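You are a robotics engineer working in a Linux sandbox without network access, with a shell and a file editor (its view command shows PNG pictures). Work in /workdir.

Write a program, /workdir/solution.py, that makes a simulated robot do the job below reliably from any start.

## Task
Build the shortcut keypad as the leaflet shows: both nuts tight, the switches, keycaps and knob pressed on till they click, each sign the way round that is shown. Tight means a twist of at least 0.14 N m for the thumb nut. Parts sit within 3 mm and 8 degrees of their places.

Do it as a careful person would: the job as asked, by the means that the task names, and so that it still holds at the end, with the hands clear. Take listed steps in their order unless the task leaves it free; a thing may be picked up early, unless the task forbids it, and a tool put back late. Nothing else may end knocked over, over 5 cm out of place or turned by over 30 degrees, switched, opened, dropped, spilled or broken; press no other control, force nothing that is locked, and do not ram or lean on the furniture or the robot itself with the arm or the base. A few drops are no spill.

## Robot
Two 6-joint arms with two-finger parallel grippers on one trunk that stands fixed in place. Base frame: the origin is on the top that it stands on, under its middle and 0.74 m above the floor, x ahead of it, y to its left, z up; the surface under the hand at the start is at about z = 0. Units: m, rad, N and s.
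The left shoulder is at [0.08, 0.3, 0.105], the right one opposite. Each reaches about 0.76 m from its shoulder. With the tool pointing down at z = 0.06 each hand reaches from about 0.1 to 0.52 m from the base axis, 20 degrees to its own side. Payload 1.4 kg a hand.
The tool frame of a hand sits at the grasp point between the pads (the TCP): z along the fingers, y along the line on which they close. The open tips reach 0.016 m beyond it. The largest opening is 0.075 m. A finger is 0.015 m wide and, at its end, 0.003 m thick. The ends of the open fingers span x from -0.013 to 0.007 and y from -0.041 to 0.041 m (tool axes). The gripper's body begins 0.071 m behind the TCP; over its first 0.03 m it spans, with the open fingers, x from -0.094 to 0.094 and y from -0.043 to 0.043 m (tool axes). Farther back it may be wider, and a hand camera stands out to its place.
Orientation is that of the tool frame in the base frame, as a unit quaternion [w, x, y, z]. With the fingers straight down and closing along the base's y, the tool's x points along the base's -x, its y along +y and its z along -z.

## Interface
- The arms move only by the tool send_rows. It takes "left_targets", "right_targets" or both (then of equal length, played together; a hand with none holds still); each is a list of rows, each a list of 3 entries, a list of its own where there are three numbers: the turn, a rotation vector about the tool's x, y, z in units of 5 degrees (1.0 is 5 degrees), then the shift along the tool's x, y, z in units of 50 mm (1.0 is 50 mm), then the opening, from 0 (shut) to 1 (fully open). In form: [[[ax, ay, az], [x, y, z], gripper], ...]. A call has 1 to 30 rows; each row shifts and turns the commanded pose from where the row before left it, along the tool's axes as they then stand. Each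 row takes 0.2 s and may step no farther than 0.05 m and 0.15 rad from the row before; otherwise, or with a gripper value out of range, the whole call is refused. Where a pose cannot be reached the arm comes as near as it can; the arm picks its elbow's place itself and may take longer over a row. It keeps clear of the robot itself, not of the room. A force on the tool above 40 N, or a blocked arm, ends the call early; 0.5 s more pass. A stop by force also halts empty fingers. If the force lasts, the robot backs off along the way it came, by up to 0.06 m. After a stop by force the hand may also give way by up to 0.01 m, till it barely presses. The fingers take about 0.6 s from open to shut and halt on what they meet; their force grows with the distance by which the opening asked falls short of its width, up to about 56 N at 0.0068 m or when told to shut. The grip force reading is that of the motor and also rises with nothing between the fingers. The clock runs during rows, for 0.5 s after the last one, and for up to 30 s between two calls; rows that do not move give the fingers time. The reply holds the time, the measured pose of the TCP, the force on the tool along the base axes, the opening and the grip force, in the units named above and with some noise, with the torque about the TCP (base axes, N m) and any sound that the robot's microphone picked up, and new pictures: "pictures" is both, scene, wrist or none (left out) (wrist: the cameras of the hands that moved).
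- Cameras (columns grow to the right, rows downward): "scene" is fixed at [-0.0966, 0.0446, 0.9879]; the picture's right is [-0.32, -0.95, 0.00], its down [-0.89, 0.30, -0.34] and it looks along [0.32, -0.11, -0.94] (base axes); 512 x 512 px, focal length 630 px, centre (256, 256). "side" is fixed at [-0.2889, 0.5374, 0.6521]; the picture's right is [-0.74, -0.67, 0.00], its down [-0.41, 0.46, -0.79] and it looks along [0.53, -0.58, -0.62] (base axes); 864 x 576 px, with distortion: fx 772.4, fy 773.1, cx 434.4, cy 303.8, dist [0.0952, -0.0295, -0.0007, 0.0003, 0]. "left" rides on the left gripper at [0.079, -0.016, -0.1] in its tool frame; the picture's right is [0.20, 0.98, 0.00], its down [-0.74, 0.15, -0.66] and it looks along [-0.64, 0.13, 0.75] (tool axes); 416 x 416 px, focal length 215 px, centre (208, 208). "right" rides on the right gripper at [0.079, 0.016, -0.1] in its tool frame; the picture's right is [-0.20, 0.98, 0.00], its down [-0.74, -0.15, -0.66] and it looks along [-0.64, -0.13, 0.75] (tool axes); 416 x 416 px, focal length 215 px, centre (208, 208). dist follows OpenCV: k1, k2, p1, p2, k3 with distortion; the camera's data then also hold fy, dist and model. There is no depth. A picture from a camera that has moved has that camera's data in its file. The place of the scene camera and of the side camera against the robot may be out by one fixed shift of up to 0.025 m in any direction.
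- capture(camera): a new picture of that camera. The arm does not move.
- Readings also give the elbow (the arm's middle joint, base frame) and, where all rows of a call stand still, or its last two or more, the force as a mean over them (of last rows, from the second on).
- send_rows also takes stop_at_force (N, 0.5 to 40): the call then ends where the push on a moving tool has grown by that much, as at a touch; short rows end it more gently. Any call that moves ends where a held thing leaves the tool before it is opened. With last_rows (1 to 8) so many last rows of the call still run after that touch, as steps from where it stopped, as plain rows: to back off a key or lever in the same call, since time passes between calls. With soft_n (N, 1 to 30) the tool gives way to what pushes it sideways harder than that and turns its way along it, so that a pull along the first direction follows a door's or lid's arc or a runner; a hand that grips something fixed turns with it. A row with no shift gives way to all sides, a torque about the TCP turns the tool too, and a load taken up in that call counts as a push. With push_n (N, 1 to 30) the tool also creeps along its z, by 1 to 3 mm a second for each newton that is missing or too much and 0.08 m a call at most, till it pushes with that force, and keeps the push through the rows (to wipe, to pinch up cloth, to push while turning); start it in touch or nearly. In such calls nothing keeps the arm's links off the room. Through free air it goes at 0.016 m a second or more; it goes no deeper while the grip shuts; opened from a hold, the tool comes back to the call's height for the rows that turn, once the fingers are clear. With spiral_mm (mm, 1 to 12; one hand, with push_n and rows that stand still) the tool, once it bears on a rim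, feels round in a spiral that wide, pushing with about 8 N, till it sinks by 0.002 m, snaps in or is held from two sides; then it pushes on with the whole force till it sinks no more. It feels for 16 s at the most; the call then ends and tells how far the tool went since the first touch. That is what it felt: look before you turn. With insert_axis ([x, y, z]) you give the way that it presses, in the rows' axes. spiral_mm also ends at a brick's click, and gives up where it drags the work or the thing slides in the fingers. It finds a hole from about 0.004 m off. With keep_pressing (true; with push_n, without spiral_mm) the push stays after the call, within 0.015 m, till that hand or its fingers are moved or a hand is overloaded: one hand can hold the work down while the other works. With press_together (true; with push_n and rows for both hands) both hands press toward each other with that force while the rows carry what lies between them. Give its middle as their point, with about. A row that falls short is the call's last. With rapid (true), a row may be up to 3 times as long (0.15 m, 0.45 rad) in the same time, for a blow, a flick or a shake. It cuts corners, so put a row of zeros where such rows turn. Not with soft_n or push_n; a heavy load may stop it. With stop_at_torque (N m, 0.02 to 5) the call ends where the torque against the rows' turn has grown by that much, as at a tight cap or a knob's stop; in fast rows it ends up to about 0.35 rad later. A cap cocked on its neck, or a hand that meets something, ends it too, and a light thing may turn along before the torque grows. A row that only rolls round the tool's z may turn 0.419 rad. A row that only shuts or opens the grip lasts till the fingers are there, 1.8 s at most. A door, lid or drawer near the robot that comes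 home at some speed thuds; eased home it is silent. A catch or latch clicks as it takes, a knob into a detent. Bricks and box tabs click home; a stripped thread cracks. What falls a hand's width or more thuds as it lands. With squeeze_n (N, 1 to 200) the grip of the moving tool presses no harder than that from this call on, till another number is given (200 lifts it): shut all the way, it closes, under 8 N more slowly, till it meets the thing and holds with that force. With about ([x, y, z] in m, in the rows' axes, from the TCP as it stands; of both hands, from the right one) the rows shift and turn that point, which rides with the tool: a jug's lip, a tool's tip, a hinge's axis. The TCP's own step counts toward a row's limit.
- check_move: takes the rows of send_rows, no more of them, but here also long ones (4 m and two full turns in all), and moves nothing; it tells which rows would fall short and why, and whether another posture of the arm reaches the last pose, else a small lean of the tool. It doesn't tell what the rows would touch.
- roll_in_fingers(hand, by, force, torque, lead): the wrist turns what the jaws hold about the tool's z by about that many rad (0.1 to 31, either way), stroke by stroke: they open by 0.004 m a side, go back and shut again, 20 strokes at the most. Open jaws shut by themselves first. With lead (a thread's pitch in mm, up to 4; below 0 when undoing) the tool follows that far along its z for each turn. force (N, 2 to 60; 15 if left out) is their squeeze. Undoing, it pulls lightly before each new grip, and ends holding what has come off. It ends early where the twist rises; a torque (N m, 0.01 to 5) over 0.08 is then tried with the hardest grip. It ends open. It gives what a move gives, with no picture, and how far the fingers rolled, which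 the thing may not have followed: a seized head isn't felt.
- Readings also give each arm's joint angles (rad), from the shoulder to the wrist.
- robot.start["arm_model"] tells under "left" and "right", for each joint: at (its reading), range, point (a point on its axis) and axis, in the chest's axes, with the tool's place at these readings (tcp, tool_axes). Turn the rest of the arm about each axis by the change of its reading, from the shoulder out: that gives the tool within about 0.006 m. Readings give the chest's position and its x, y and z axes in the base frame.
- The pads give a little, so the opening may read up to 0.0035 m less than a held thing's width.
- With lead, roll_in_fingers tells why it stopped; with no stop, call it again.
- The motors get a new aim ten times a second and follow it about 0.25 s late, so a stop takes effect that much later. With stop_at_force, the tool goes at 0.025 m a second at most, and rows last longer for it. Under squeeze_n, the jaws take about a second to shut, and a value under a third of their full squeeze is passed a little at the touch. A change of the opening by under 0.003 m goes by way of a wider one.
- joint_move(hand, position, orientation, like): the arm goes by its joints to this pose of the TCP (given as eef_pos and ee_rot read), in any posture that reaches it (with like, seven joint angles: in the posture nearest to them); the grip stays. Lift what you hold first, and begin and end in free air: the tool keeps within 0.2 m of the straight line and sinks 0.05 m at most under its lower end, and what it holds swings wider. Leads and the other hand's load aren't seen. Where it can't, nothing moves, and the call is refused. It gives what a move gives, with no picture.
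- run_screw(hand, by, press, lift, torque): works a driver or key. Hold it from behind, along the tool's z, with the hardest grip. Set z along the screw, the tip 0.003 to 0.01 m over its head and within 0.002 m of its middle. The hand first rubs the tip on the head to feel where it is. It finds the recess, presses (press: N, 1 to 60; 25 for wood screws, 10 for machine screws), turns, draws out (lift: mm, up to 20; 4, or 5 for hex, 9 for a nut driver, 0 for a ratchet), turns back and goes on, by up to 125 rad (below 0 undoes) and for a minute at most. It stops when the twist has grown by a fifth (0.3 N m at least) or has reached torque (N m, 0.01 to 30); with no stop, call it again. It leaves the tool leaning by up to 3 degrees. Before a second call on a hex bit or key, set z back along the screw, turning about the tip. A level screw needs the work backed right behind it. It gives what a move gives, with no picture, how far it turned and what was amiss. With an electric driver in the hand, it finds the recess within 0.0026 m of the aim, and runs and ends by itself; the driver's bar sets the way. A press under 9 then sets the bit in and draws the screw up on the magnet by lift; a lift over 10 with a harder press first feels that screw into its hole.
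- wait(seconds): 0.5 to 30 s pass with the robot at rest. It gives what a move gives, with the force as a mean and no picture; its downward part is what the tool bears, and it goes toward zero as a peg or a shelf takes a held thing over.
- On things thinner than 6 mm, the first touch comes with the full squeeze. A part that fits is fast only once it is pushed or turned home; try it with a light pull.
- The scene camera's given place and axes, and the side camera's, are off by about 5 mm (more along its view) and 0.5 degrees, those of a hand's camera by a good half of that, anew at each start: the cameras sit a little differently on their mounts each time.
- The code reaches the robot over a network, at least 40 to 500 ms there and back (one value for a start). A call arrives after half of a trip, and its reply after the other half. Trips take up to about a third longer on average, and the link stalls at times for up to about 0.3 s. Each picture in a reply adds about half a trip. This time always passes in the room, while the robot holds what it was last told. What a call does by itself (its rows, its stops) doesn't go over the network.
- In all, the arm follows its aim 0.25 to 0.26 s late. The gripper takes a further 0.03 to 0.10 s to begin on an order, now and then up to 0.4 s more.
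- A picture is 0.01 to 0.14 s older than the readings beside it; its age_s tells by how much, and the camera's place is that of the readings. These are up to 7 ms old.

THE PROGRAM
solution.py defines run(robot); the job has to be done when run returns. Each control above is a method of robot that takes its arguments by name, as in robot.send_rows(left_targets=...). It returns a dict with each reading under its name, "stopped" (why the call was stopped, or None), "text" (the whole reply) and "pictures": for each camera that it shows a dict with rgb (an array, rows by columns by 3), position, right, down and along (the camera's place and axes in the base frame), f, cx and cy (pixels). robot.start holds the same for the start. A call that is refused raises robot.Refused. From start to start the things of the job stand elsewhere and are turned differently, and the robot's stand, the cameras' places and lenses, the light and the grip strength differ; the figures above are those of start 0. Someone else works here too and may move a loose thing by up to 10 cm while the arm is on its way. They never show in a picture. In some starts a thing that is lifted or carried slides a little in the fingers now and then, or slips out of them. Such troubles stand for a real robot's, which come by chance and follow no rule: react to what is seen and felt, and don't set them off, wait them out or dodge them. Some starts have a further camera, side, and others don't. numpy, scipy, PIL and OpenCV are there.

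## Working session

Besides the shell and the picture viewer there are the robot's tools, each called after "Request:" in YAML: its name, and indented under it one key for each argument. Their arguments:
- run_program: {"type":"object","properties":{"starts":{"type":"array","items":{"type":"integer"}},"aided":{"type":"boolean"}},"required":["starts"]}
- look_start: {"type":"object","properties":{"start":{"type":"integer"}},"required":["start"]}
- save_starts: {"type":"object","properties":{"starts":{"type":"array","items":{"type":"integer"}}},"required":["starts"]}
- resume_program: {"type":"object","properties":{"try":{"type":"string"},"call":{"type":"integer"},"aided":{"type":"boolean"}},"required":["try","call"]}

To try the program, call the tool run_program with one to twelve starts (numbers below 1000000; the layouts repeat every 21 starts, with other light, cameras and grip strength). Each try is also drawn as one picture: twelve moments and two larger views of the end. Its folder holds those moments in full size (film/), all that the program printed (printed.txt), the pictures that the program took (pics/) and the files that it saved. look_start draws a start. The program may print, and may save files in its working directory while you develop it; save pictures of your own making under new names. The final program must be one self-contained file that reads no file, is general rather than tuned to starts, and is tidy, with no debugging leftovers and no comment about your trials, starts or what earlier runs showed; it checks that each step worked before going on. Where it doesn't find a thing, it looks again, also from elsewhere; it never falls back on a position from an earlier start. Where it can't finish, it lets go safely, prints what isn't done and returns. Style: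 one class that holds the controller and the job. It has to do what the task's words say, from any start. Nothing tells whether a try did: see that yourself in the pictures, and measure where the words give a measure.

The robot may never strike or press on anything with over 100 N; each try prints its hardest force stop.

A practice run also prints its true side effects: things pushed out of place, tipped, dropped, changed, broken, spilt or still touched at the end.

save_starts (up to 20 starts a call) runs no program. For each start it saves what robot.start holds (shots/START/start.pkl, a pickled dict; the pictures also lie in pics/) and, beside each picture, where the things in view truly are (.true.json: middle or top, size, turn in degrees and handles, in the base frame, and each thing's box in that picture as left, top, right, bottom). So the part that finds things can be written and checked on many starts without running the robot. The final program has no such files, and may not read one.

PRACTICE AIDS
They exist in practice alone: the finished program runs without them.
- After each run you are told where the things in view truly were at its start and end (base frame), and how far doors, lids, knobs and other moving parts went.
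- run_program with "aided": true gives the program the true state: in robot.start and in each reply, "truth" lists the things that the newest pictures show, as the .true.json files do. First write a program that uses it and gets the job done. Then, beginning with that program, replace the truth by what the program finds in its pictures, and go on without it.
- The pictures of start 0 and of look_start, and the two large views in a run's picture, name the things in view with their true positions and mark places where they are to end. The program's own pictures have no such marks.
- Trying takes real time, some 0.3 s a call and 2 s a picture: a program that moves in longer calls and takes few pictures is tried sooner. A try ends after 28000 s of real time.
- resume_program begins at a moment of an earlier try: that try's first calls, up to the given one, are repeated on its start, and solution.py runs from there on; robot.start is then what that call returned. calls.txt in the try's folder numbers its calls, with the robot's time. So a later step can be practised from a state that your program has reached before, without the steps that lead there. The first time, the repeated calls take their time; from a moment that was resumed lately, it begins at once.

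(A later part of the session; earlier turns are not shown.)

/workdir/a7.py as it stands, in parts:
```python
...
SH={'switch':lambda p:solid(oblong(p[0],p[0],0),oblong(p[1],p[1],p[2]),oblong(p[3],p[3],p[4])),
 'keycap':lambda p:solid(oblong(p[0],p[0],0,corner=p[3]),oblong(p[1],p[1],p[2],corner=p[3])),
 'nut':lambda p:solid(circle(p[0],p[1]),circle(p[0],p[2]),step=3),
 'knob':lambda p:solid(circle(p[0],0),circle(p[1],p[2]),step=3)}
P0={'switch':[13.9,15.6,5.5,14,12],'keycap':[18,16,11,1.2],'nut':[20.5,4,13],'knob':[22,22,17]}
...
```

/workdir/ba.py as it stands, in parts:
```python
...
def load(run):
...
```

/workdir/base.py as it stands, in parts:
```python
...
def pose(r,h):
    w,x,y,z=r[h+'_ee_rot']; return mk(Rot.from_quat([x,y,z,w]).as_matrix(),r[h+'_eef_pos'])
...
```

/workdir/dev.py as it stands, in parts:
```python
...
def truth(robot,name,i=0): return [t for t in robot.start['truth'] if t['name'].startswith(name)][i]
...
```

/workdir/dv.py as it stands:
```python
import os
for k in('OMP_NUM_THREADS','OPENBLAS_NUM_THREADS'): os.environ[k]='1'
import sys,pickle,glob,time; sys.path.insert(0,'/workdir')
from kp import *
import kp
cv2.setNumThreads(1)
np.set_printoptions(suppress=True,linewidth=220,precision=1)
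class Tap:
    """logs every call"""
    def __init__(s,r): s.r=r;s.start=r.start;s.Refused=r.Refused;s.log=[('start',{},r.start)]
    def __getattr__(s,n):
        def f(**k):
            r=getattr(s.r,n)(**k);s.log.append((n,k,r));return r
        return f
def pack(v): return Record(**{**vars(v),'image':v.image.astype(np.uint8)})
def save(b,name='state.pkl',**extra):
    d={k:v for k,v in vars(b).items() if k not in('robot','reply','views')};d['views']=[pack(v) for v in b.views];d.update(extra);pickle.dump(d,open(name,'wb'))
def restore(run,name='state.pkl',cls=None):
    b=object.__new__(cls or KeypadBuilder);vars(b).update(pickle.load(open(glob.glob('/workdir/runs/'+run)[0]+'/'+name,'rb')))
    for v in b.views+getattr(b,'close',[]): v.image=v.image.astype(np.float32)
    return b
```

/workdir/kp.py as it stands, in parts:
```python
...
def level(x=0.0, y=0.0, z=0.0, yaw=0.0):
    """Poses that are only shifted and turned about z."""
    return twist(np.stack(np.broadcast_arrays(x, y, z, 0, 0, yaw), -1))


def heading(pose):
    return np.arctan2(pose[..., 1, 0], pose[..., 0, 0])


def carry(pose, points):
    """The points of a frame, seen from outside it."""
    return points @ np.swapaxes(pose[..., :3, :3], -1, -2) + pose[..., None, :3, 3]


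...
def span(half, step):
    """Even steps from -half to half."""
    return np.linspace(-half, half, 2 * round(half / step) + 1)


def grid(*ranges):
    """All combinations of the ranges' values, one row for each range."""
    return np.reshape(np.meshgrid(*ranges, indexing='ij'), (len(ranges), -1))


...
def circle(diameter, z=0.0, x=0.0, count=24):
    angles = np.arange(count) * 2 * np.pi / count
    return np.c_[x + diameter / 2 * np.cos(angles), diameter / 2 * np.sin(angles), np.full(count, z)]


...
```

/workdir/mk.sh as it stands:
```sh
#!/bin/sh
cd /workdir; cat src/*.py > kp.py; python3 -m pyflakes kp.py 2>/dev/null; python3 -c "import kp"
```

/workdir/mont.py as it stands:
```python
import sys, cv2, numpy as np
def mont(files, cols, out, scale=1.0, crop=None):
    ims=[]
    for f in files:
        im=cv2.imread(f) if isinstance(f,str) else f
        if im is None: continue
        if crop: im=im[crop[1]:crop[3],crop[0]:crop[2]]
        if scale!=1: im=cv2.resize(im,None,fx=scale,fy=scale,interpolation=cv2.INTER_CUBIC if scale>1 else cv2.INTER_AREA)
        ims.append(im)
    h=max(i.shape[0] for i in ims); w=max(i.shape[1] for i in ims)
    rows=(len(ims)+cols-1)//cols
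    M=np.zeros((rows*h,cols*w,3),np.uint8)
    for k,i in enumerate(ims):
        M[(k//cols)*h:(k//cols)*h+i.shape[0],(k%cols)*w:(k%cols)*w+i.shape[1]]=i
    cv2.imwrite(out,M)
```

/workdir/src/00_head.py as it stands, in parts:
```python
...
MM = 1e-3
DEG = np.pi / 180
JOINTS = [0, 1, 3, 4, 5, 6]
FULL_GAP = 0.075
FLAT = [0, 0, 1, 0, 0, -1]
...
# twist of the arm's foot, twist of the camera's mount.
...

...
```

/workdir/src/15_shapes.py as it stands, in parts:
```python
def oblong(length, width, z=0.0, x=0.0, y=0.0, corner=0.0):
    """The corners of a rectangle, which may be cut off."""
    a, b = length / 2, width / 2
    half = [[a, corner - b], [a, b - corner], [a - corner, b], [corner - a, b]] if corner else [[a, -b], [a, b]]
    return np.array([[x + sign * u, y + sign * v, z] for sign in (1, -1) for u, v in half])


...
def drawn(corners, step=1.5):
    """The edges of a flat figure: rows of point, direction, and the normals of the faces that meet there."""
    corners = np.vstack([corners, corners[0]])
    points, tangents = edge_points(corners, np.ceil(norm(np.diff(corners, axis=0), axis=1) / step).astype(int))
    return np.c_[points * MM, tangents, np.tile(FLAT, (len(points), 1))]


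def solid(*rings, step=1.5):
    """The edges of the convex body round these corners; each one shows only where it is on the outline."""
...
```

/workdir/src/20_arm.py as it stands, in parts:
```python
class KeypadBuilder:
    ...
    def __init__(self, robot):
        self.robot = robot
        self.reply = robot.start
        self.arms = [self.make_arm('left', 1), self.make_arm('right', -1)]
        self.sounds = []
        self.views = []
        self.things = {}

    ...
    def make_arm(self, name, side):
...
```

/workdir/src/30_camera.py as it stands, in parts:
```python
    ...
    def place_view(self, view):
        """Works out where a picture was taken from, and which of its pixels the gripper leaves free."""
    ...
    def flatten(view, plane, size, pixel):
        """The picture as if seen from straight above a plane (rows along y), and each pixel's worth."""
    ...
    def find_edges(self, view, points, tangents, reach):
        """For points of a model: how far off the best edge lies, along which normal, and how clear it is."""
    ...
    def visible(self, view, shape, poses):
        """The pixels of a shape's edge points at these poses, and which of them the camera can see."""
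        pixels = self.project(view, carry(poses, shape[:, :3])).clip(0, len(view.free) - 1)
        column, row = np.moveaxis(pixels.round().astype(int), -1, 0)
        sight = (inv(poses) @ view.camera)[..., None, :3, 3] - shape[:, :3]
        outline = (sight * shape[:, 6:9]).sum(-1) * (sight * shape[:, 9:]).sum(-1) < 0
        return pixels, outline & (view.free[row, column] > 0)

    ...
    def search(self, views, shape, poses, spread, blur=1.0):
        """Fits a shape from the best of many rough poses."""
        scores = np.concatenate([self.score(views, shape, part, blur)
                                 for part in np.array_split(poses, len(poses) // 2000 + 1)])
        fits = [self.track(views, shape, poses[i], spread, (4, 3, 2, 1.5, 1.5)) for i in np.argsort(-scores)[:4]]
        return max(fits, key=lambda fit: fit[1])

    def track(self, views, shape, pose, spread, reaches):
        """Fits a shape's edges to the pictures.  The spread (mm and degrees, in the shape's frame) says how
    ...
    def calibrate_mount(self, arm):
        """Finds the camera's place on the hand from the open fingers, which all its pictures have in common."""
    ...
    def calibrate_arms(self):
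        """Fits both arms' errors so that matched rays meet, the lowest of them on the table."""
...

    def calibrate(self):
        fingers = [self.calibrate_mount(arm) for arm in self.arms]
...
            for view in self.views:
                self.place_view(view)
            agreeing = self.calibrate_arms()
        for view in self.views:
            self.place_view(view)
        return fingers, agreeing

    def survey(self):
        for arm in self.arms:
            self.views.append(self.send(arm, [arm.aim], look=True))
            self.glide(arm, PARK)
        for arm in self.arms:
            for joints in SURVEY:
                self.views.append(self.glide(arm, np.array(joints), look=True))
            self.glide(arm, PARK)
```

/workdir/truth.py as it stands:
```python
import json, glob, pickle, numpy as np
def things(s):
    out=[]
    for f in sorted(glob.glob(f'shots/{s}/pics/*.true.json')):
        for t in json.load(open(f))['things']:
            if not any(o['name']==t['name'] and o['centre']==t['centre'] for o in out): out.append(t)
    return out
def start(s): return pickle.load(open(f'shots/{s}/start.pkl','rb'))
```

```bash
cd /workdir; python3 - <<'E'
s=open('/workdir/src/00_head.py').read()
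s=s.replace("[[30, 20, 20, 40, 30, 35], [0, 1, 1.5, 4, 10, 0],\n                         [2, 2, 2, 5, 6, 0]","[[25, 20, 20, 55, 40, 35], [0, 1, 1.5, 6, 10, 0],\n                         [8, 8, 6, 8, 8, 0]")
s=s.replace("[[0, 0, 20, 0, 0, 0], [0, 1.5, 0, 26, 37, 0],\n                         [0, 0, 0, 0, -16, 0]","[[0, 0, 24, 0, 0, 0], [0, 1.2, 0, 24, 35, 0],\n                         [0, 0, 0, 0, -14, 0]")
open('/workdir/src/00_head.py','w').write(s)
s=open('/workdir/src/30_camera.py').read()
a=s.index('    def calibrate(self):');e=s.index('    def survey')
s=s[:a]+'''    def calibrate(self):
        fingers = [self.calibrate_mount(arm) for arm in self.arms]
        for _ in range(2):
            for view in self.views:
                self.place_view(view)
            agreeing = self.calibrate_arms()
        for view in self.views:
            self.place_view(view)
        return fingers, agreeing

'''+s[e:]
open('/workdir/src/30_camera.py','w').write(s)
E
./mk.sh; grep -n -A2 "USUAL_ERRORS =\|ERROR_SPREAD =" kp.py
cat > a10.py <<'E'
from a7 import *
from scipy.optimize import minimize
S=pickle.load(open('small.pkl','rb'));b=object.__new__(KeypadBuilder)
def resid(k,p,o):
    sh=SH[k](p);c=0
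    for x in o:
        v=x.views[1];P,f,n=b.track([v],sh,x.pose,[2,2,1.,.01,.01,2],(2,1.5));seen=b.visible(v,sh,P)[1]
        off,_,w=b.find_edges(v,carry(P,sh[seen,:3]),sh[seen,3:6]@P[:3,:3].T,2)
        c+=np.mean(w/(1+(off/.5)**2))
    return -c/len(o)
for k in sys.argv[1:]:
    o=[x for x in S if x.kind==k and x.s not in(63,64,74)][:26];p=np.array(P0[k],float);best=resid(k,p,o);print(k,len(o),best)
    for st in(1,.5,.25):
      for rep in range(2):
        for i in range(len(p)):
            for d in(st,-st):
                q=p.copy();q[i]+=d;c=resid(k,q,o)
                if c<best-1e-4: best,p=c,q;break
      print(p.tolist(),round(best,3),flush=True)
E
python3 a10.py switch knob > o1.txt & python3 a10.py keycap nut > o2.txt; wait; cat o1.txt o2.txt
```

```text
34:USUAL_ERRORS = np.array([[0, 0, 24, 0, 0, 0], [0, 1.2, 0, 24, 35, 0],
35-                         [0, 0, 0, 0, -14, 0], [0, 0, 0, 0, 0, 0]]) * 1e-3
36:ERROR_SPREAD = np.array([[25, 20, 20, 55, 40, 35], [0, 1, 1.5, 6, 10, 0],
37-                         [8, 8, 6, 8, 8, 0], [0.4, 0.4, 0.4, 3, 3, 3]]) * 1e-3
38-
switch 26 -0.4931354744192205
[12.9, 15.6, 7.5, 13.0, 12.0] -0.557
[13.4, 15.6, 8.0, 12.5, 12.0] -0.568
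[13.4, 15.85, 8.5, 12.25, 12.0] -0.577
knob 7 -0.507021368199105
[21.0, 21.0, 16.0] -0.729
[21.0, 21.0, 16.0] -0.729
[21.25, 21.0, 15.75] -0.731
keycap 26 -0.6116025974730678
[18.0, 15.0, 11.0, 0.19999999999999996] -0.625
[18.5, 15.0, 10.5, 0.7] -0.646
[18.5, 15.5, 10.0, 0.95] -0.657
nut 12 -0.44623211061644813
[21.5, 4.0, 13.0] -0.597
[21.5, 3.5, 13.0] -0.598
[21.5, 3.25, 12.75] -0.6
```

```bash
cd /workdir; cat > a11.py <<'E'
from a7 import *
from mont import mont
S=pickle.load(open('small.pkl','rb'));b=object.__new__(KeypadBuilder)
P1={'switch':[13.4, 15.85, 8.5, 12.25, 12.0],'keycap':[18.5, 15.5, 10.0, 0.95],'nut':[21.5, 3.25, 12.75],'knob':[21.25, 21.0, 15.75]}
def overlay(b,v,sh,P,half=22,z=6,dots=True):
    px,seen=b.visible(v,sh,P);c=px.mean(0).round().astype(int)
    im=cv2.getRectSubPix(v.image.astype(np.uint8),(2*half+1,2*half+1),tuple(map(float,c)));im=cv2.resize(im,None,fx=z,fy=z,interpolation=cv2.INTER_LANCZOS4)
    im=(255*(im/255.)**.7).astype(np.uint8)
    if dots:
      for u in px[seen]: cv2.circle(im,tuple(((u-c+half+.5)*z).astype(int).tolist()),1,(255,255,255),-1)
    return im[...,::-1]
if __name__=='__main__':
  ims=[]
  for k in P1:
    o=[x for x in S if x.kind==k];sharp=lambda x:-cv2.Laplacian(x.views[1].image[:280],-1).std()
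    for x in sorted(o,key=sharp)[:6 if k=='switch' else 3]:
        sh=SH[k](P1[k]);v=x.views[1];P=b.track([v],sh,x.pose,[2,2,1.,.01,.01,2],(2,1.5))[0];ims+=[overlay(b,v,sh,P,dots=False),overlay(b,v,sh,P)]
  mont(ims,6,'view/a.png')
E
python3 a11.py
```

```text
(no output)
```

View /workdir/view/a.png

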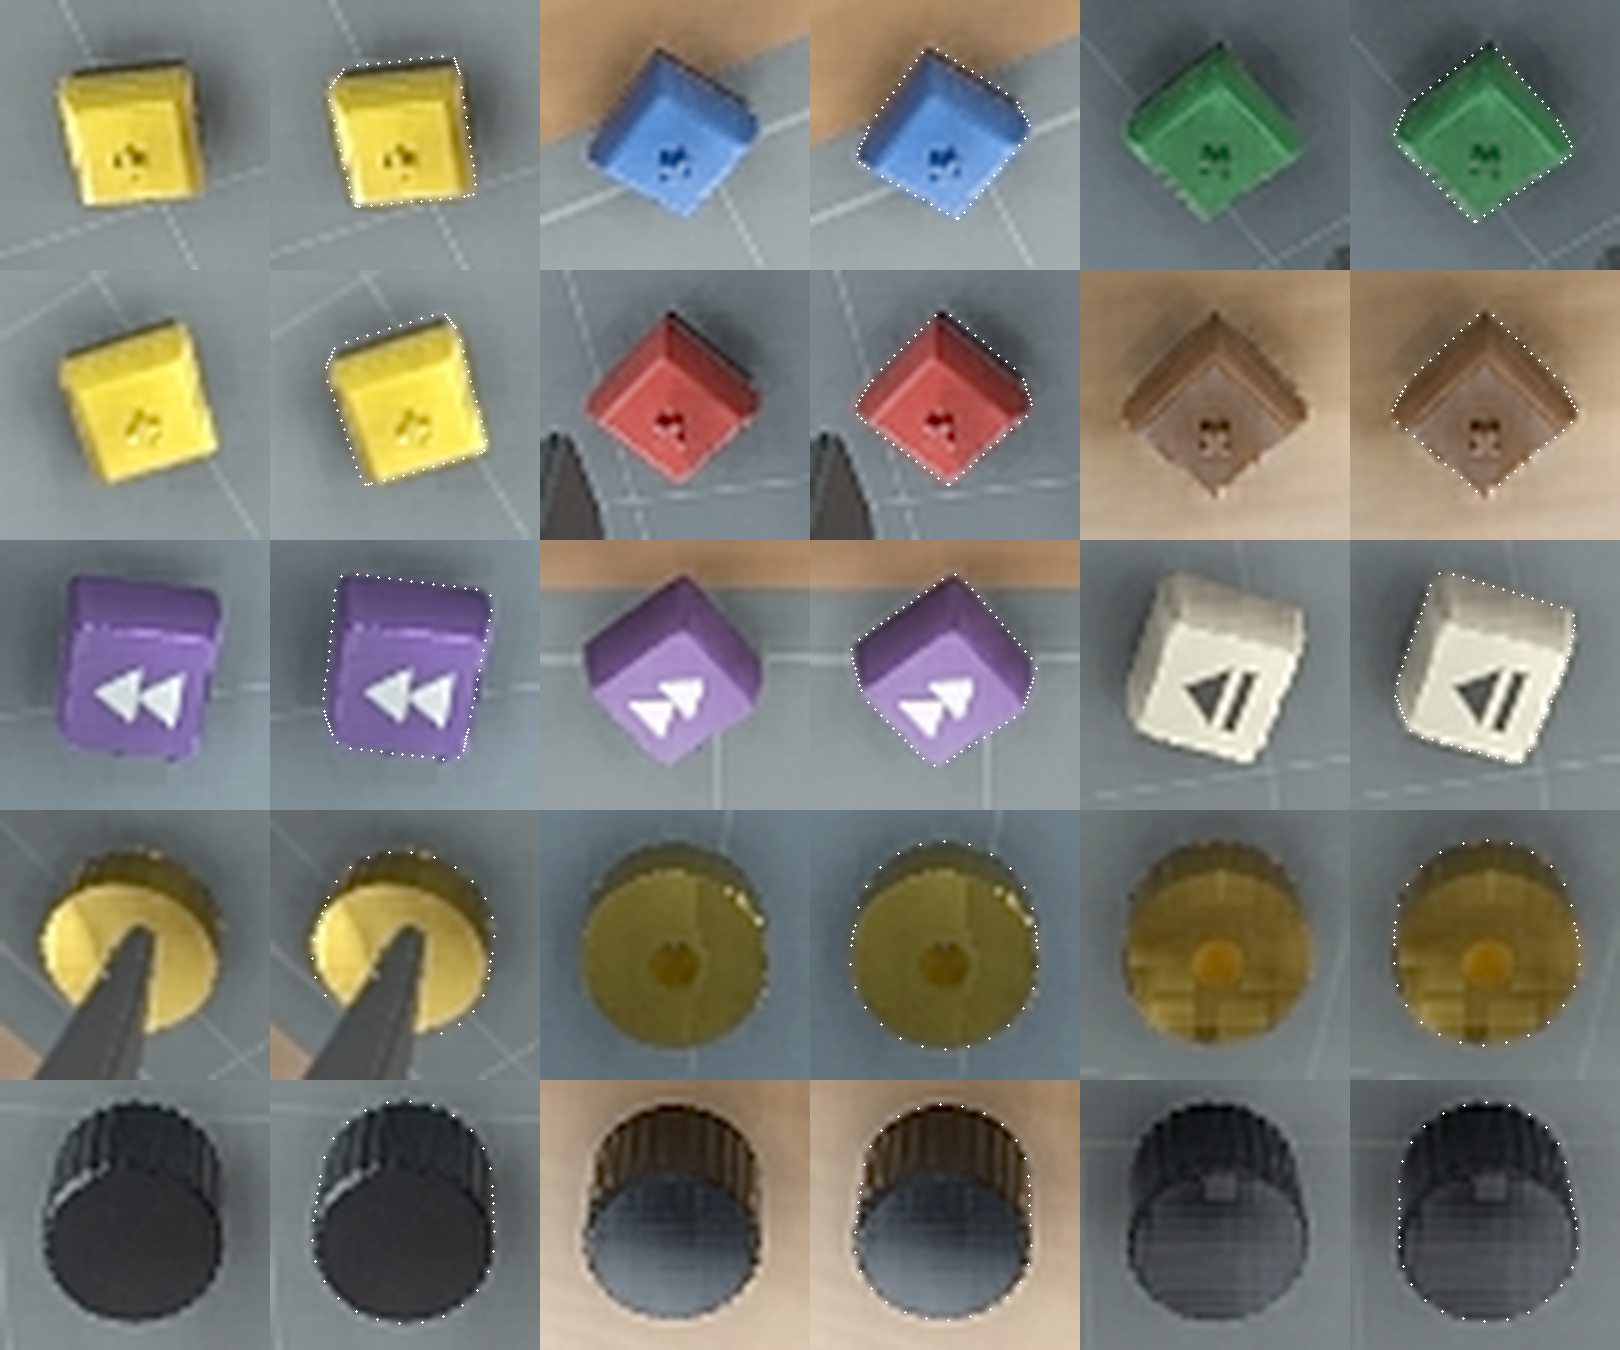

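```bash
cd /workdir; cat > a12.py <<'E'
from a11 import *
ims=[]
for name in('teal','orange','purple','pink','cream'):
    acc=[]
    for x in S:
        if not x.name.startswith(name): continue
        sh=SH['keycap'](P1['keycap']);v=x.views[1];P,f,_=b.track([v],sh,x.pose,[2,2,1.,.01,.01,2],(2,1.5))
        if f<.5: continue
        acc.append(b.flatten(v,P@level(0,0,.0102),(320,320),1/16*MM)[0])
    im=np.mean(acc,0)[::-1].clip(0,255).astype(np.uint8).copy()
    for i in range(0,320,32):
        for j in range(0,320,32): cv2.circle(im,(i,j),1+(i==160 or j==160),(255,0,0),-1)
    ims.append(im[...,::-1])
mont(ims,5,'view/a.png')
E
python3 a12.py
```

```text
(no output)
```

View /workdir/view/a.png

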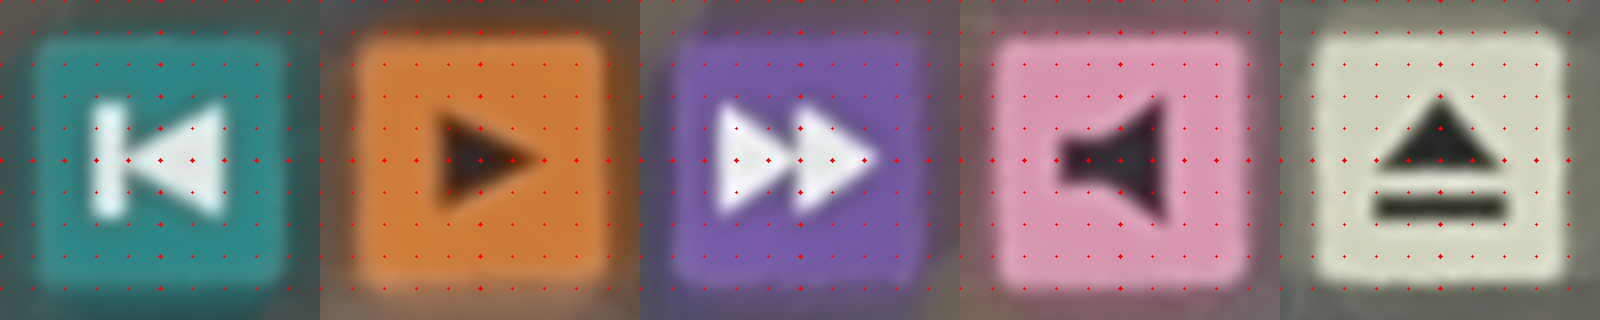

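```bash
cd /workdir; cat > a13.py <<'E'
from a11 import *
def tint(c):
    l=np.log(c+8.);return np.stack([l[...,0]-l[...,1],l[...,2]-l[...,1],l.mean(-1)],-1)
C={}
for s in range(63,76):
    b=restore('03[67]_start%d'%s)
    for x in S:
        if x.s!=s: continue
        for v in b.views+x.views:
            im,w=b.flatten(v,x.pose@level(0,0,.008),(11,11),MM)
            if w.min()>.7: C.setdefault(x.name,[]).append(tint(np.median(im.reshape(-1,3),0)))
np.set_printoptions(precision=2)
for k in sorted(C):
    c=np.array(C[k]);print('%-18s'%k,len(c),np.median(c,0),np.percentile(c,90,0)-np.percentile(c,10,0),np.exp(np.median(c,0)@np.linalg.inv([[1,0,1/3],[-1,-1,1/3],[0,1,1/3]]))-8)
E
python3 a13.py
```

```text
blue key switch    41 [-0.61  0.54  4.67] [0.14 0.1  0.52] [ 51.52 101.42 180.25]
brown key switch   32 [ 0.3  -0.28  4.52] [0.16 0.22 0.64] [114.76  83.08  60.85]
cream keycap       20 [-0.   -0.09  5.35] [0.07 0.08 0.26] [208.07 208.98 189.48]
green key switch   28 [-0.75 -0.54  4.46] [0.16 0.16 0.6 ] [ 54.84 125.55  69.8 ]
knurled knob       31 [-0.08  0.1   3.66] [0.13 0.1  0.72] [27.52 30.66 34.55]
orange keycap      21 [ 0.48 -0.79  4.9 ] [0.07 0.3  0.36] [233.27 140.78  59.61]
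pink keycap        20 [0.35 0.16 5.32] [0.1  0.1  0.21] [235.9  164.39 193.93]
purple keycap      26 [0.17 0.44 5.04] [0.23 0.29 0.47] [141.5  117.78 186.4 ]
red key switch     30 [ 1.03 -0.08  4.49] [0.32 0.12 0.67] [173.37  56.64  51.58]
teal keycap        26 [-0.66 -0.01  4.88] [0.36 0.1  0.44] [ 77.26 156.25 154.98]
thumb nut          53 [ 0.22 -1.    4.13] [0.11 0.14 0.85] [92.08 72.7  21.64]
yellow key switch  33 [ 0.11 -1.13  4.98] [0.09 0.46 0.4 ] [218.53 195.81  58.02]
```

```bash
cd /workdir; cat >> src/15_shapes.py <<'E'


def sign(*halves, upright=False):
    """The edges of a keycap's sign, from one half of each of its figures."""
    figures = [np.array(half + [(x, -y) for x, y in half[::-1] if y]) for half in halves]
    return [drawn(np.c_[figure[:, ::-1] if upright else figure, [10.2] * len(figure)], 1.2) for figure in figures]


def part(name, kind, colour, x=0.0, edges=()):
    """A part, with x as its place along the keypad.  Its frame lies in the middle of its underside."""
    return Record(name=name, kind=kind, tint=tint(np.array(colour)), x=x * MM, pose=None, mounted=False,
                  shape=np.vstack([*kind.edges, *edges]))


def tint(colour):
    """Two numbers for a colour's hue and one for its brightness, all little changed by the light."""
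    red, green, blue = np.moveaxis(np.log(np.maximum(colour, 0) + 8.0), -1, 0)
    return np.stack([red - green, blue - green, (red + green + blue) / 9], -1)


def kind(size, turns, edges, **more):
    """What parts of a kind share: size in mm, how many turns leave them the same, and their edges."""
    return Record(size=np.array(size) * MM, turns=turns, edges=edges, long=size[0] > 100, **more)


SLOTS = [-60, -36, -12, 12, 36, 60]
STUDS = [-95, 95]
BASE = kind([226, 88, 12], 1, [solid(oblong(226, 74, 0, y=-7), oblong(226, 74, 12, y=-7), step=5),
                               drawn(np.array([[-113, -30, 12], [113, -30, 12]]), 10),
                               *(drawn(circle(12, 15, x, 12), 4) for x in STUDS)])
BOARD = kind([210, 44, 2], 1, [solid(oblong(210, 44, 0), oblong(210, 44, 2), step=5),
                               *(drawn(oblong(4.5, 3, 2, x, 13), 2.5) for x in SLOTS),
                               *(drawn(oblong(3, 3, 2, x)) for x in SLOTS[:5]),
                               drawn(oblong(12, 12, 8, SLOTS[5])),
                               *(drawn(circle(13, 3, x, 16), 4) for x in STUDS)])
PLATE = kind([214, 48, 4], 2, [solid(oblong(214, 48, 0, corner=2), oblong(214, 48, 4, corner=2), step=5),
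                               *(drawn(oblong(14.4, 14.4, 4, x), 4) for x in SLOTS),
                               *(drawn(circle(5.6, 4, x, 8), 4) for x in STUDS)])
NUT = kind([21, 21, 13], 0, [solid(circle(21.5, 3.3), circle(21.5, 12.8), step=3), drawn(circle(5.4, 12.8, 0, 8), 4)])
SWITCH = kind([15, 15, 16], 4, [solid(oblong(13.4, 13.4), oblong(15.8, 15.8, 8.5), oblong(12.3, 12.3, 12), step=2)])
CAP = kind([17.5, 17.5, 11], 1, [solid(oblong(18.5, 18.5, corner=1), oblong(15.5, 15.5, 10, corner=1), step=2)])
KNOB = kind([21, 21, 17], 0, [solid(circle(21.2), circle(21, 15.8), step=3)])


def leaflet():
    """The parts in the order in which the leaflet has them put together."""
    return [part('base', BASE, (62, 68, 76)),
            part('board', BOARD, (66, 136, 86)),
            part('plate', PLATE, (190, 198, 205)),
            part('first nut', NUT, (110, 88, 26), STUDS[0]),
            part('second nut', NUT, (110, 88, 26), STUDS[1]),
            part('red switch', SWITCH, (173, 57, 52), SLOTS[0]),
            part('blue switch', SWITCH, (52, 101, 180), SLOTS[1]),
            part('yellow switch', SWITCH, (218, 196, 58), SLOTS[2]),
            part('green switch', SWITCH, (55, 126, 70), SLOTS[3]),
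            part('brown switch', SWITCH, (115, 83, 61), SLOTS[4]),
            part('teal keycap', CAP, (70, 156, 155), SLOTS[0],
                 sign([(-4.2, 3.7), (-2.2, 3.7)], [(-2.6, 0), (3.9, 3.9)])),
            part('orange keycap', CAP, (233, 141, 60), SLOTS[1], sign([(-2.5, 3.4), (3.9, 0)])),
            part('purple keycap', CAP, (135, 105, 186), SLOTS[2],
                 sign([(-5.1, 3.8), (0.2, 0)], [(-0.4, 3.8), (5.2, 0)])),
            part('pink keycap', CAP, (236, 164, 194), SLOTS[3], sign([(-3.8, 1.5), (-1.2, 1.5), (2.8, 4.2)])),
            part('cream keycap', CAP, (208, 209, 189), SLOTS[4],
                 sign([(-3.7, 4.2), (-2.3, 4.2)], [(-0.6, 4.1), (4.2, 0)], upright=True)),
            part('knob', KNOB, (28, 31, 35), SLOTS[5])]
E
cat > src/40_find.py <<'E'

    # ------------------------------------------------------------------ finding the parts

    def chart(self, views, middle, half):
        """A map of the table round a point, put together from the pictures."""
        size = tuple(int(2 * extent / PIXEL) for extent in np.broadcast_to(half, 2))
        total, weight = 0.0, 1e-12
        for view in views:
            image, worth = self.flatten(view, level(*middle, 9 * MM), size, PIXEL)
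            total, weight = total + image * worth[..., None] ** 4, weight + worth ** 4
        image, seen = (total / weight[..., None]).clip(0, 255).astype(np.uint8), weight > 1e-5
        image[~seen] = np.median(image[seen], 0) if seen.any() else 0
        places = np.stack(np.meshgrid(*(PIXEL * (np.arange(n) - (n - 1) / 2) for n in size)), -1) + middle
        return Record(image=image, seen=seen, places=places, tints=tint(cv2.medianBlur(image, 7)))

    @staticmethod
    def likeness(thing, tints):
        return 1 / (1 + (norm(tints - thing.tint, axis=-1) / 0.3) ** 4)

    @staticmethod
    def peaks(response, chart, count):
        """The rows and columns of a map's highest peaks."""
        rows, columns = np.nonzero((response == maximum_filter(response, 13)) & (response > 0) & chart.seen)
        best = np.argsort(-response[rows, columns])[:count]
        return rows[best], columns[best]

    def spot_small(self, thing, chart):
        """Rough poses where the map has a spot of the part's colour."""
        around = (circle(36 * MM, count=12)[:, :2] / PIXEL).round().astype(int)
        contrasts = [norm(chart.tints - np.roll(chart.tints, shift, (0, 1)), axis=2) for shift in around]
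        apart = np.sort(contrasts, 0)[2]
        response = cv2.GaussianBlur(self.likeness(thing, chart.tints) * apart / (apart + 0.2), (0, 0), 2)
        return level(*chart.places[self.peaks(response - 0.05, chart, 8)].T)

    def spot_long(self, thing, chart):
        """Rough poses where the map has the part's colour and edges that run like the part's."""
        down, right = np.gradient(cv2.GaussianBlur(chart.image.astype(np.float32), (0, 0), 1), axis=(0, 1))
        field = ((down - 1j * right) ** 2).sum(2) / ((down ** 2 + right ** 2).sum(2) + 25)
        fields = [cv2.GaussianBlur(half.astype(np.float32), (0, 0), 1) for half in (field.real, field.imag)]
        alike = self.likeness(thing, chart.tints).astype(np.float32)
        edges = thing.shape[abs(thing.shape[:, 2] - thing.kind.size[2]) < 3.5 * MM]
        reach, yaws, responses = int(0.125 / PIXEL), np.arange(0, 360, 3) * DEG, []
        for yaw in yaws:
            pixels = (carry(level(yaw=yaw), edges[:, :3])[:, 1::-1] / PIXEL).round().astype(int) + reach
            kernel = np.zeros((2 * reach + 1,) * 2, complex)
            np.add.at(kernel, tuple(pixels.T), ((edges[:, 3] + 1j * edges[:, 4]) * np.exp(1j * yaw)) ** 2 / len(edges))
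            inside = cv2.fillConvexPoly(np.zeros(kernel.shape), cv2.convexHull(pixels[:, ::-1].astype(np.int32)), 1)
            real, imaginary, colour = (cv2.filter2D(image, -1, mask, borderType=cv2.BORDER_CONSTANT) for image, mask
                                       in zip([*fields, alike], [kernel.real, kernel.imag, inside / inside.sum()]))
            responses.append((real + imaginary) * colour)
        best = self.peaks(np.max(responses, 0), chart, 4)
        return level(*chart.places[best].T, 0, yaws[np.argmax(responses, 0)[best]])

    def best_views(self, views, point, count):
        worths = np.array([self.flatten(view, level(*point), (5, 5), 4 * MM)[1].min() for view in views])
        return [views[i] for i in np.argsort(-worths)[:count] if worths[i] > 0.3 * worths.max()]

    def examine(self, thing, views, rough):
        """Fits a part near a rough pose; gives how sure that is, from 0 to 1, and the pose."""
        kind = thing.kind
        if kind.long:
            views = [view for view in views if self.visible(view, thing.shape, rough)[1].sum() > 50]
            views = sorted(views, key=lambda view: norm(view.camera[:3, 3] - rough[:3, 3]))[:5]
            x, y, z, yaw = grid(span(4, 2), span(4, 2), [0] if kind is BASE else [0, 5, 10], span(2, 2))
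            turns = np.r_[yaw, yaw + 180] * DEG
            poses = level(*rough[:2, 3]) @ level(0, 0, np.tile(z, 2) * MM, heading(rough) + turns)
            poses = np.vstack([poses @ level(*np.tile([x, y], 2) * MM), rough[None]])
            spread = [3, 3, 1, 0.3, 0.3, 2] if kind is BASE else [3, 3, 4, 10, 3, 2]
        else:
            views = self.best_views(views, rough[:3, 3], 1)
            x, y, yaw = grid(span(6, 1.2), span(6, 1.2), np.arange(0, 360 / (kind.turns or 360), 10))
            poses = level(rough[0, 3] + x * MM, rough[1, 3] + y * MM, 0, yaw * DEG)
            spread = [2, 2, 0.5, 0.1, 0.1, 5]
        if not views:
            return 0.0, rough
        pose, fitting, _ = self.search(views, thing.shape, poses, spread, 1.5 if kind.long else 1)
        return fitting * self.coloured(thing, views, pose), pose

    def coloured(self, thing, views, pose):
        """How well the pictures show a part's colour where the part would be."""
        length, width = (thing.kind.size[:2] * 0.7 / MM).astype(int)
        plane = pose @ level(0, 0, min(thing.kind.size[2], 9 * MM))
        patches = [self.flatten(view, plane, (length, width), MM) for view in views]
        colours = np.vstack([image[worth > 0] for image, worth in patches])
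        return self.likeness(thing, tint(np.median(colours, 0))) if len(colours) > 20 else 0.0

    def find(self, thing, views, chart):
        """All that may be the part on a map, the surest first."""
        roughs = self.spot_long(thing, chart) if thing.kind.long else self.spot_small(thing, chart)
        return sorted((self.examine(thing, views, rough) for rough in roughs), key=lambda fit: -fit[0])
E
sed -i 's/^FULL_GAP = 0.075/FULL_GAP = 0.075\nPIXEL = 1.5 * MM/' src/00_head.py
sed -i 's/        self.things = {}/        self.things = leaflet()/' src/20_arm.py
./mk.sh
cat > a14.py <<'E'
from dv import *
import truth
os.makedirs('st',exist_ok=True)
for s in map(int,sys.argv[1:]):
    b=restore('03[67]_start%d'%s);b.robot=Record(start=truth.start(0))
    for a in b.arms:
        a.errors=USUAL_ERRORS.copy()
        if s==63: a.mount=b.make_arm(a.name,a.side).mount
    for v in b.close: v.arm=b.arms[v.arm.side<0]
    print(s,b.calibrate())
    for v in b.close: b.place_view(v)
    b.close=[pack(v) for v in b.close];os.makedirs('runs/x_%d'%s,exist_ok=True);save(b,'runs/x_%d/state.pkl'%s)
E
python3 a14.py 63 64 65 66 67 68 69 > o1.txt & python3 a14.py 70 71 72 73 74 75 > o2.txt; wait; mkdir -p st; mv runs/x_* st/; sed -i "s#glob.glob('/workdir/runs/'+run)\[0\]#(glob.glob('/workdir/runs/'+run)+glob.glob('/workdir/st/'+run))[0]#" dv.py
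cat > a15.py <<'E'
from dv import *
def tru(b,th):
    k=th.name.split()
    key={'base':'keypad base','board':'circuit','plate':'switch plate','nut':'thumb nut','knob':'knurled'}.get(k[-1],k[0])
    return [t for t in b.T if t['name'].startswith(key)]
if __name__=='__main__':
  for s in map(int,sys.argv[2:]):
    b=restore('x_%d'%s);b.things=leaflet();t0=time.time();ch=b.chart(b.views,[.25,.08],[.31,.63]);o=''
    for th in eval('b.things[%s]'%sys.argv[1]):
        F=b.find(th,b.views,ch);T=tru(b,th);good=[];bad=[]
        for f,p in F:
            t=min(T,key=lambda t:norm(p[:2,3]-t['centre'][:2]));d=norm(p[:2,3]-t['centre'][:2]);per=360/(th.kind.turns or 360)
            e=(heading(p)/DEG-t['yaw']+per/2)%per-per/2
            (good if d<.025 else bad).append((f,e,p))
        if th.name=='second nut': continue
        g=good[len(T)-1] if len(good)>=len(T) else (0,0,np.eye(4))
        o+=' %s %.0f/%.0f%s'%(th.name[:3],g[0]*100,bad[0][0]*100 if bad else 0,'(yaw%.0f)'%g[1] if abs(g[1])>8 else '')
        if th.kind.long: o+='[z%.0f t%.0f]'%(g[2][2,3]*1e3,np.arccos(g[2][2,2])/DEG)
    print(s,o,'%.0fs'%(time.time()-t0),flush=True)
E
python3 a15.py : 63 64 65 66 67 68 69 > o1.txt & python3 a15.py : 70 71 72 73 74 75 > o2.txt; wait; cat o1.txt o2.txt
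```

```text
Still running in the background as job /tmp/bash_jobs.1000/862167a82144 (pid 5622).
```

```bash
cat /tmp/bash_jobs.1000/862167a82144/stdout /tmp/bash_jobs.1000/862167a82144/stderr
```

```text
63  bas 65/40[z-3 t1] boa 79/12[z10 t2] pla 77/61[z10 t1] fir 61/46 red 76/32 blu 41/21 yel 48/35 gre 78/57 bro 0/62 tea 87/15 ora 72/30 pur 77/24 pin 81/16 cre 91/43 kno 0/44 84s
64  bas 60/28[z-2 t1] boa 81/10[z2 t3] pla 78/62[z-1 t3] fir 27/45 red 77/38 blu 60/6 yel 79/36 gre 59/53 bro 66/50 tea 78/11 ora 77/28 pur 75/9 pin 81/34 cre 90/47 kno 87/43 92s
65  bas 65/30[z1 t1] boa 69/3[z10 t1] pla 68/57[z10 t2] fir 62/18 red 78/35 blu 64/34 yel 64/20 gre 52/43 bro 0/59 tea 56/16 ora 49/22 pur 67/19 pin 78/25 cre 84/35 kno 80/22 72s
66  bas 68/38[z-1 t1] boa 49/34[z-1 t1] pla 59/46[z6 t2] fir 76/40 red 30/35 blu 57/6 yel 57/23 gre 61/48 bro 59/64 tea 73/7 ora 73/19 pur 82/14 pin 84/30 cre 80/40 kno 78/35 76s
67  bas 48/36[z3 t0] boa 14/4[z6 t3] pla 72/57[z12 t3] fir 58/17 red 52/33 blu 65/24 yel 37/39 gre 51/0 bro 47/55 tea 43/9 ora 67/15 pur 71/13 pin 73/13 cre 88/46 kno 0/23 75s
68  bas 67/36[z2 t1] boa 79/1[z-1 t1] pla 79/50[z11 t4] fir 74/38 red 77/0 blu 67/7 yel 47/43 gre 54/53 bro 0/63 tea 76/18 ora 80/18 pur 77/12 pin 78/18 cre 91/58 kno 83/60 104s
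69  bas 67/42[z-3 t1] boa 17/16[z6 t2] pla 74/54[z6 t1] fir 79/40 red 75/51 blu 68/8 yel 3/43 gre 20/34 bro 0/54 tea 67/16 ora 41/23 pur 78/13 pin 78/22 cre 92/51 kno 86/39 85s
70  bas 62/46[z-0 t1] boa 47/10[z10 t5] pla 57/45[z10 t1] fir 40/37 red 61/0 blu 62/65 yel 52/31 gre 48/44 bro 0/51 tea 30/14 ora 83/24 pur 34/16(yaw88) pin 89/27 cre 81/44 kno 78/22 83s
71  bas 68/41[z0 t1] boa 27/9[z9 t2] pla 73/53[z8 t2] fir 64/44 red 75/57 blu 71/19 yel 66/31 gre 35/45 bro 77/57 tea 73/14 ora 79/27 pur 70/16 pin 81/14 cre 90/43 kno 86/33 90s
72  bas 64/47[z1 t1] boa 81/49[z-1 t4] pla 74/59[z9 t1] fir 73/38 red 71/44 blu 57/24 yel 70/35 gre 46/54 bro 0/66 tea 71/6 ora 55/24 pur 64/8 pin 73/29 cre 80/30 kno 0/32 72s
73  bas 55/41[z1 t1] boa 16/19[z8 t5] pla 76/57[z10 t2] fir 57/52 red 64/0 blu 40/37 yel 64/45 gre 74/50 bro 66/60 tea 68/8 ora 89/28 pur 88/10 pin 70/31 cre 71/48 kno 34/33 77s
74  bas 60/34[z1 t1] boa 25/5(yaw-178)[z9 t3] pla 71/51[z6 t19] fir 7/44 red 82/31 blu 60/10 yel 25/45 gre 72/66 bro 0/64 tea 83/16 ora 79/19 pur 74/14 pin 88/10 cre 93/45 kno 88/22 78s
75  bas 59/40[z1 t1] boa 10/29[z10 t1] pla 82/63[z9 t1] fir 67/35 red 66/0 blu 27/13 yel 74/33 gre 57/48 bro 75/57 tea 57/11 ora 70/24 pur 31/16 pin 73/25 cre 83/49 kno 82/43 104s
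```

```bash
cd /workdir; cat > a16.py <<'E'
from a15 import *
from mont import mont
from a11 import overlay
ims=[]
for arg in sys.argv[1:]:
    s,i=map(int,arg.split(':'));b=restore('x_%d'%s);b.things=leaflet();th=b.things[i];ch=b.chart(b.views,[.25,.08],[.31,.63]);T=tru(b,th)
    F=b.find(th,b.views,ch)[:4];row=[]
    for f,p in [(-1,level(*T[-1]['centre'][:2],0,T[-1]['yaw']*DEG))]+F:
        vs=b.best_views(b.views,p[:3,3],1)
        if not vs: continue
        im=overlay(b,vs[0],th.shape,p,*((100,1) if th.kind.long else (25,4)),dots=f>=0).copy();c=np.unravel_index(norm(ch.places-p[:2,3],axis=2).argmin(),ch.seen.shape)
        cv2.putText(im,'%s %.2f c%.2f'%(arg,f,b.coloured(th,vs,p)),(2,14),0,.5,(0,255,255));cv2.putText(im,'%.2f %.2f'%tuple(p[:2,3]),(2,195),0,.5,(0,255,255));row.append(im)
    ims+=(row+[row[0]*0]*5)[:4]
mont(ims,8,'view/a.png')
E
python3 a16.py 63:9 65:9 68:9 72:9 63:15 67:15 69:7 69:8 74:4 64:4 75:1 74:1 70:12 66:5
```

```text
(no output)
```

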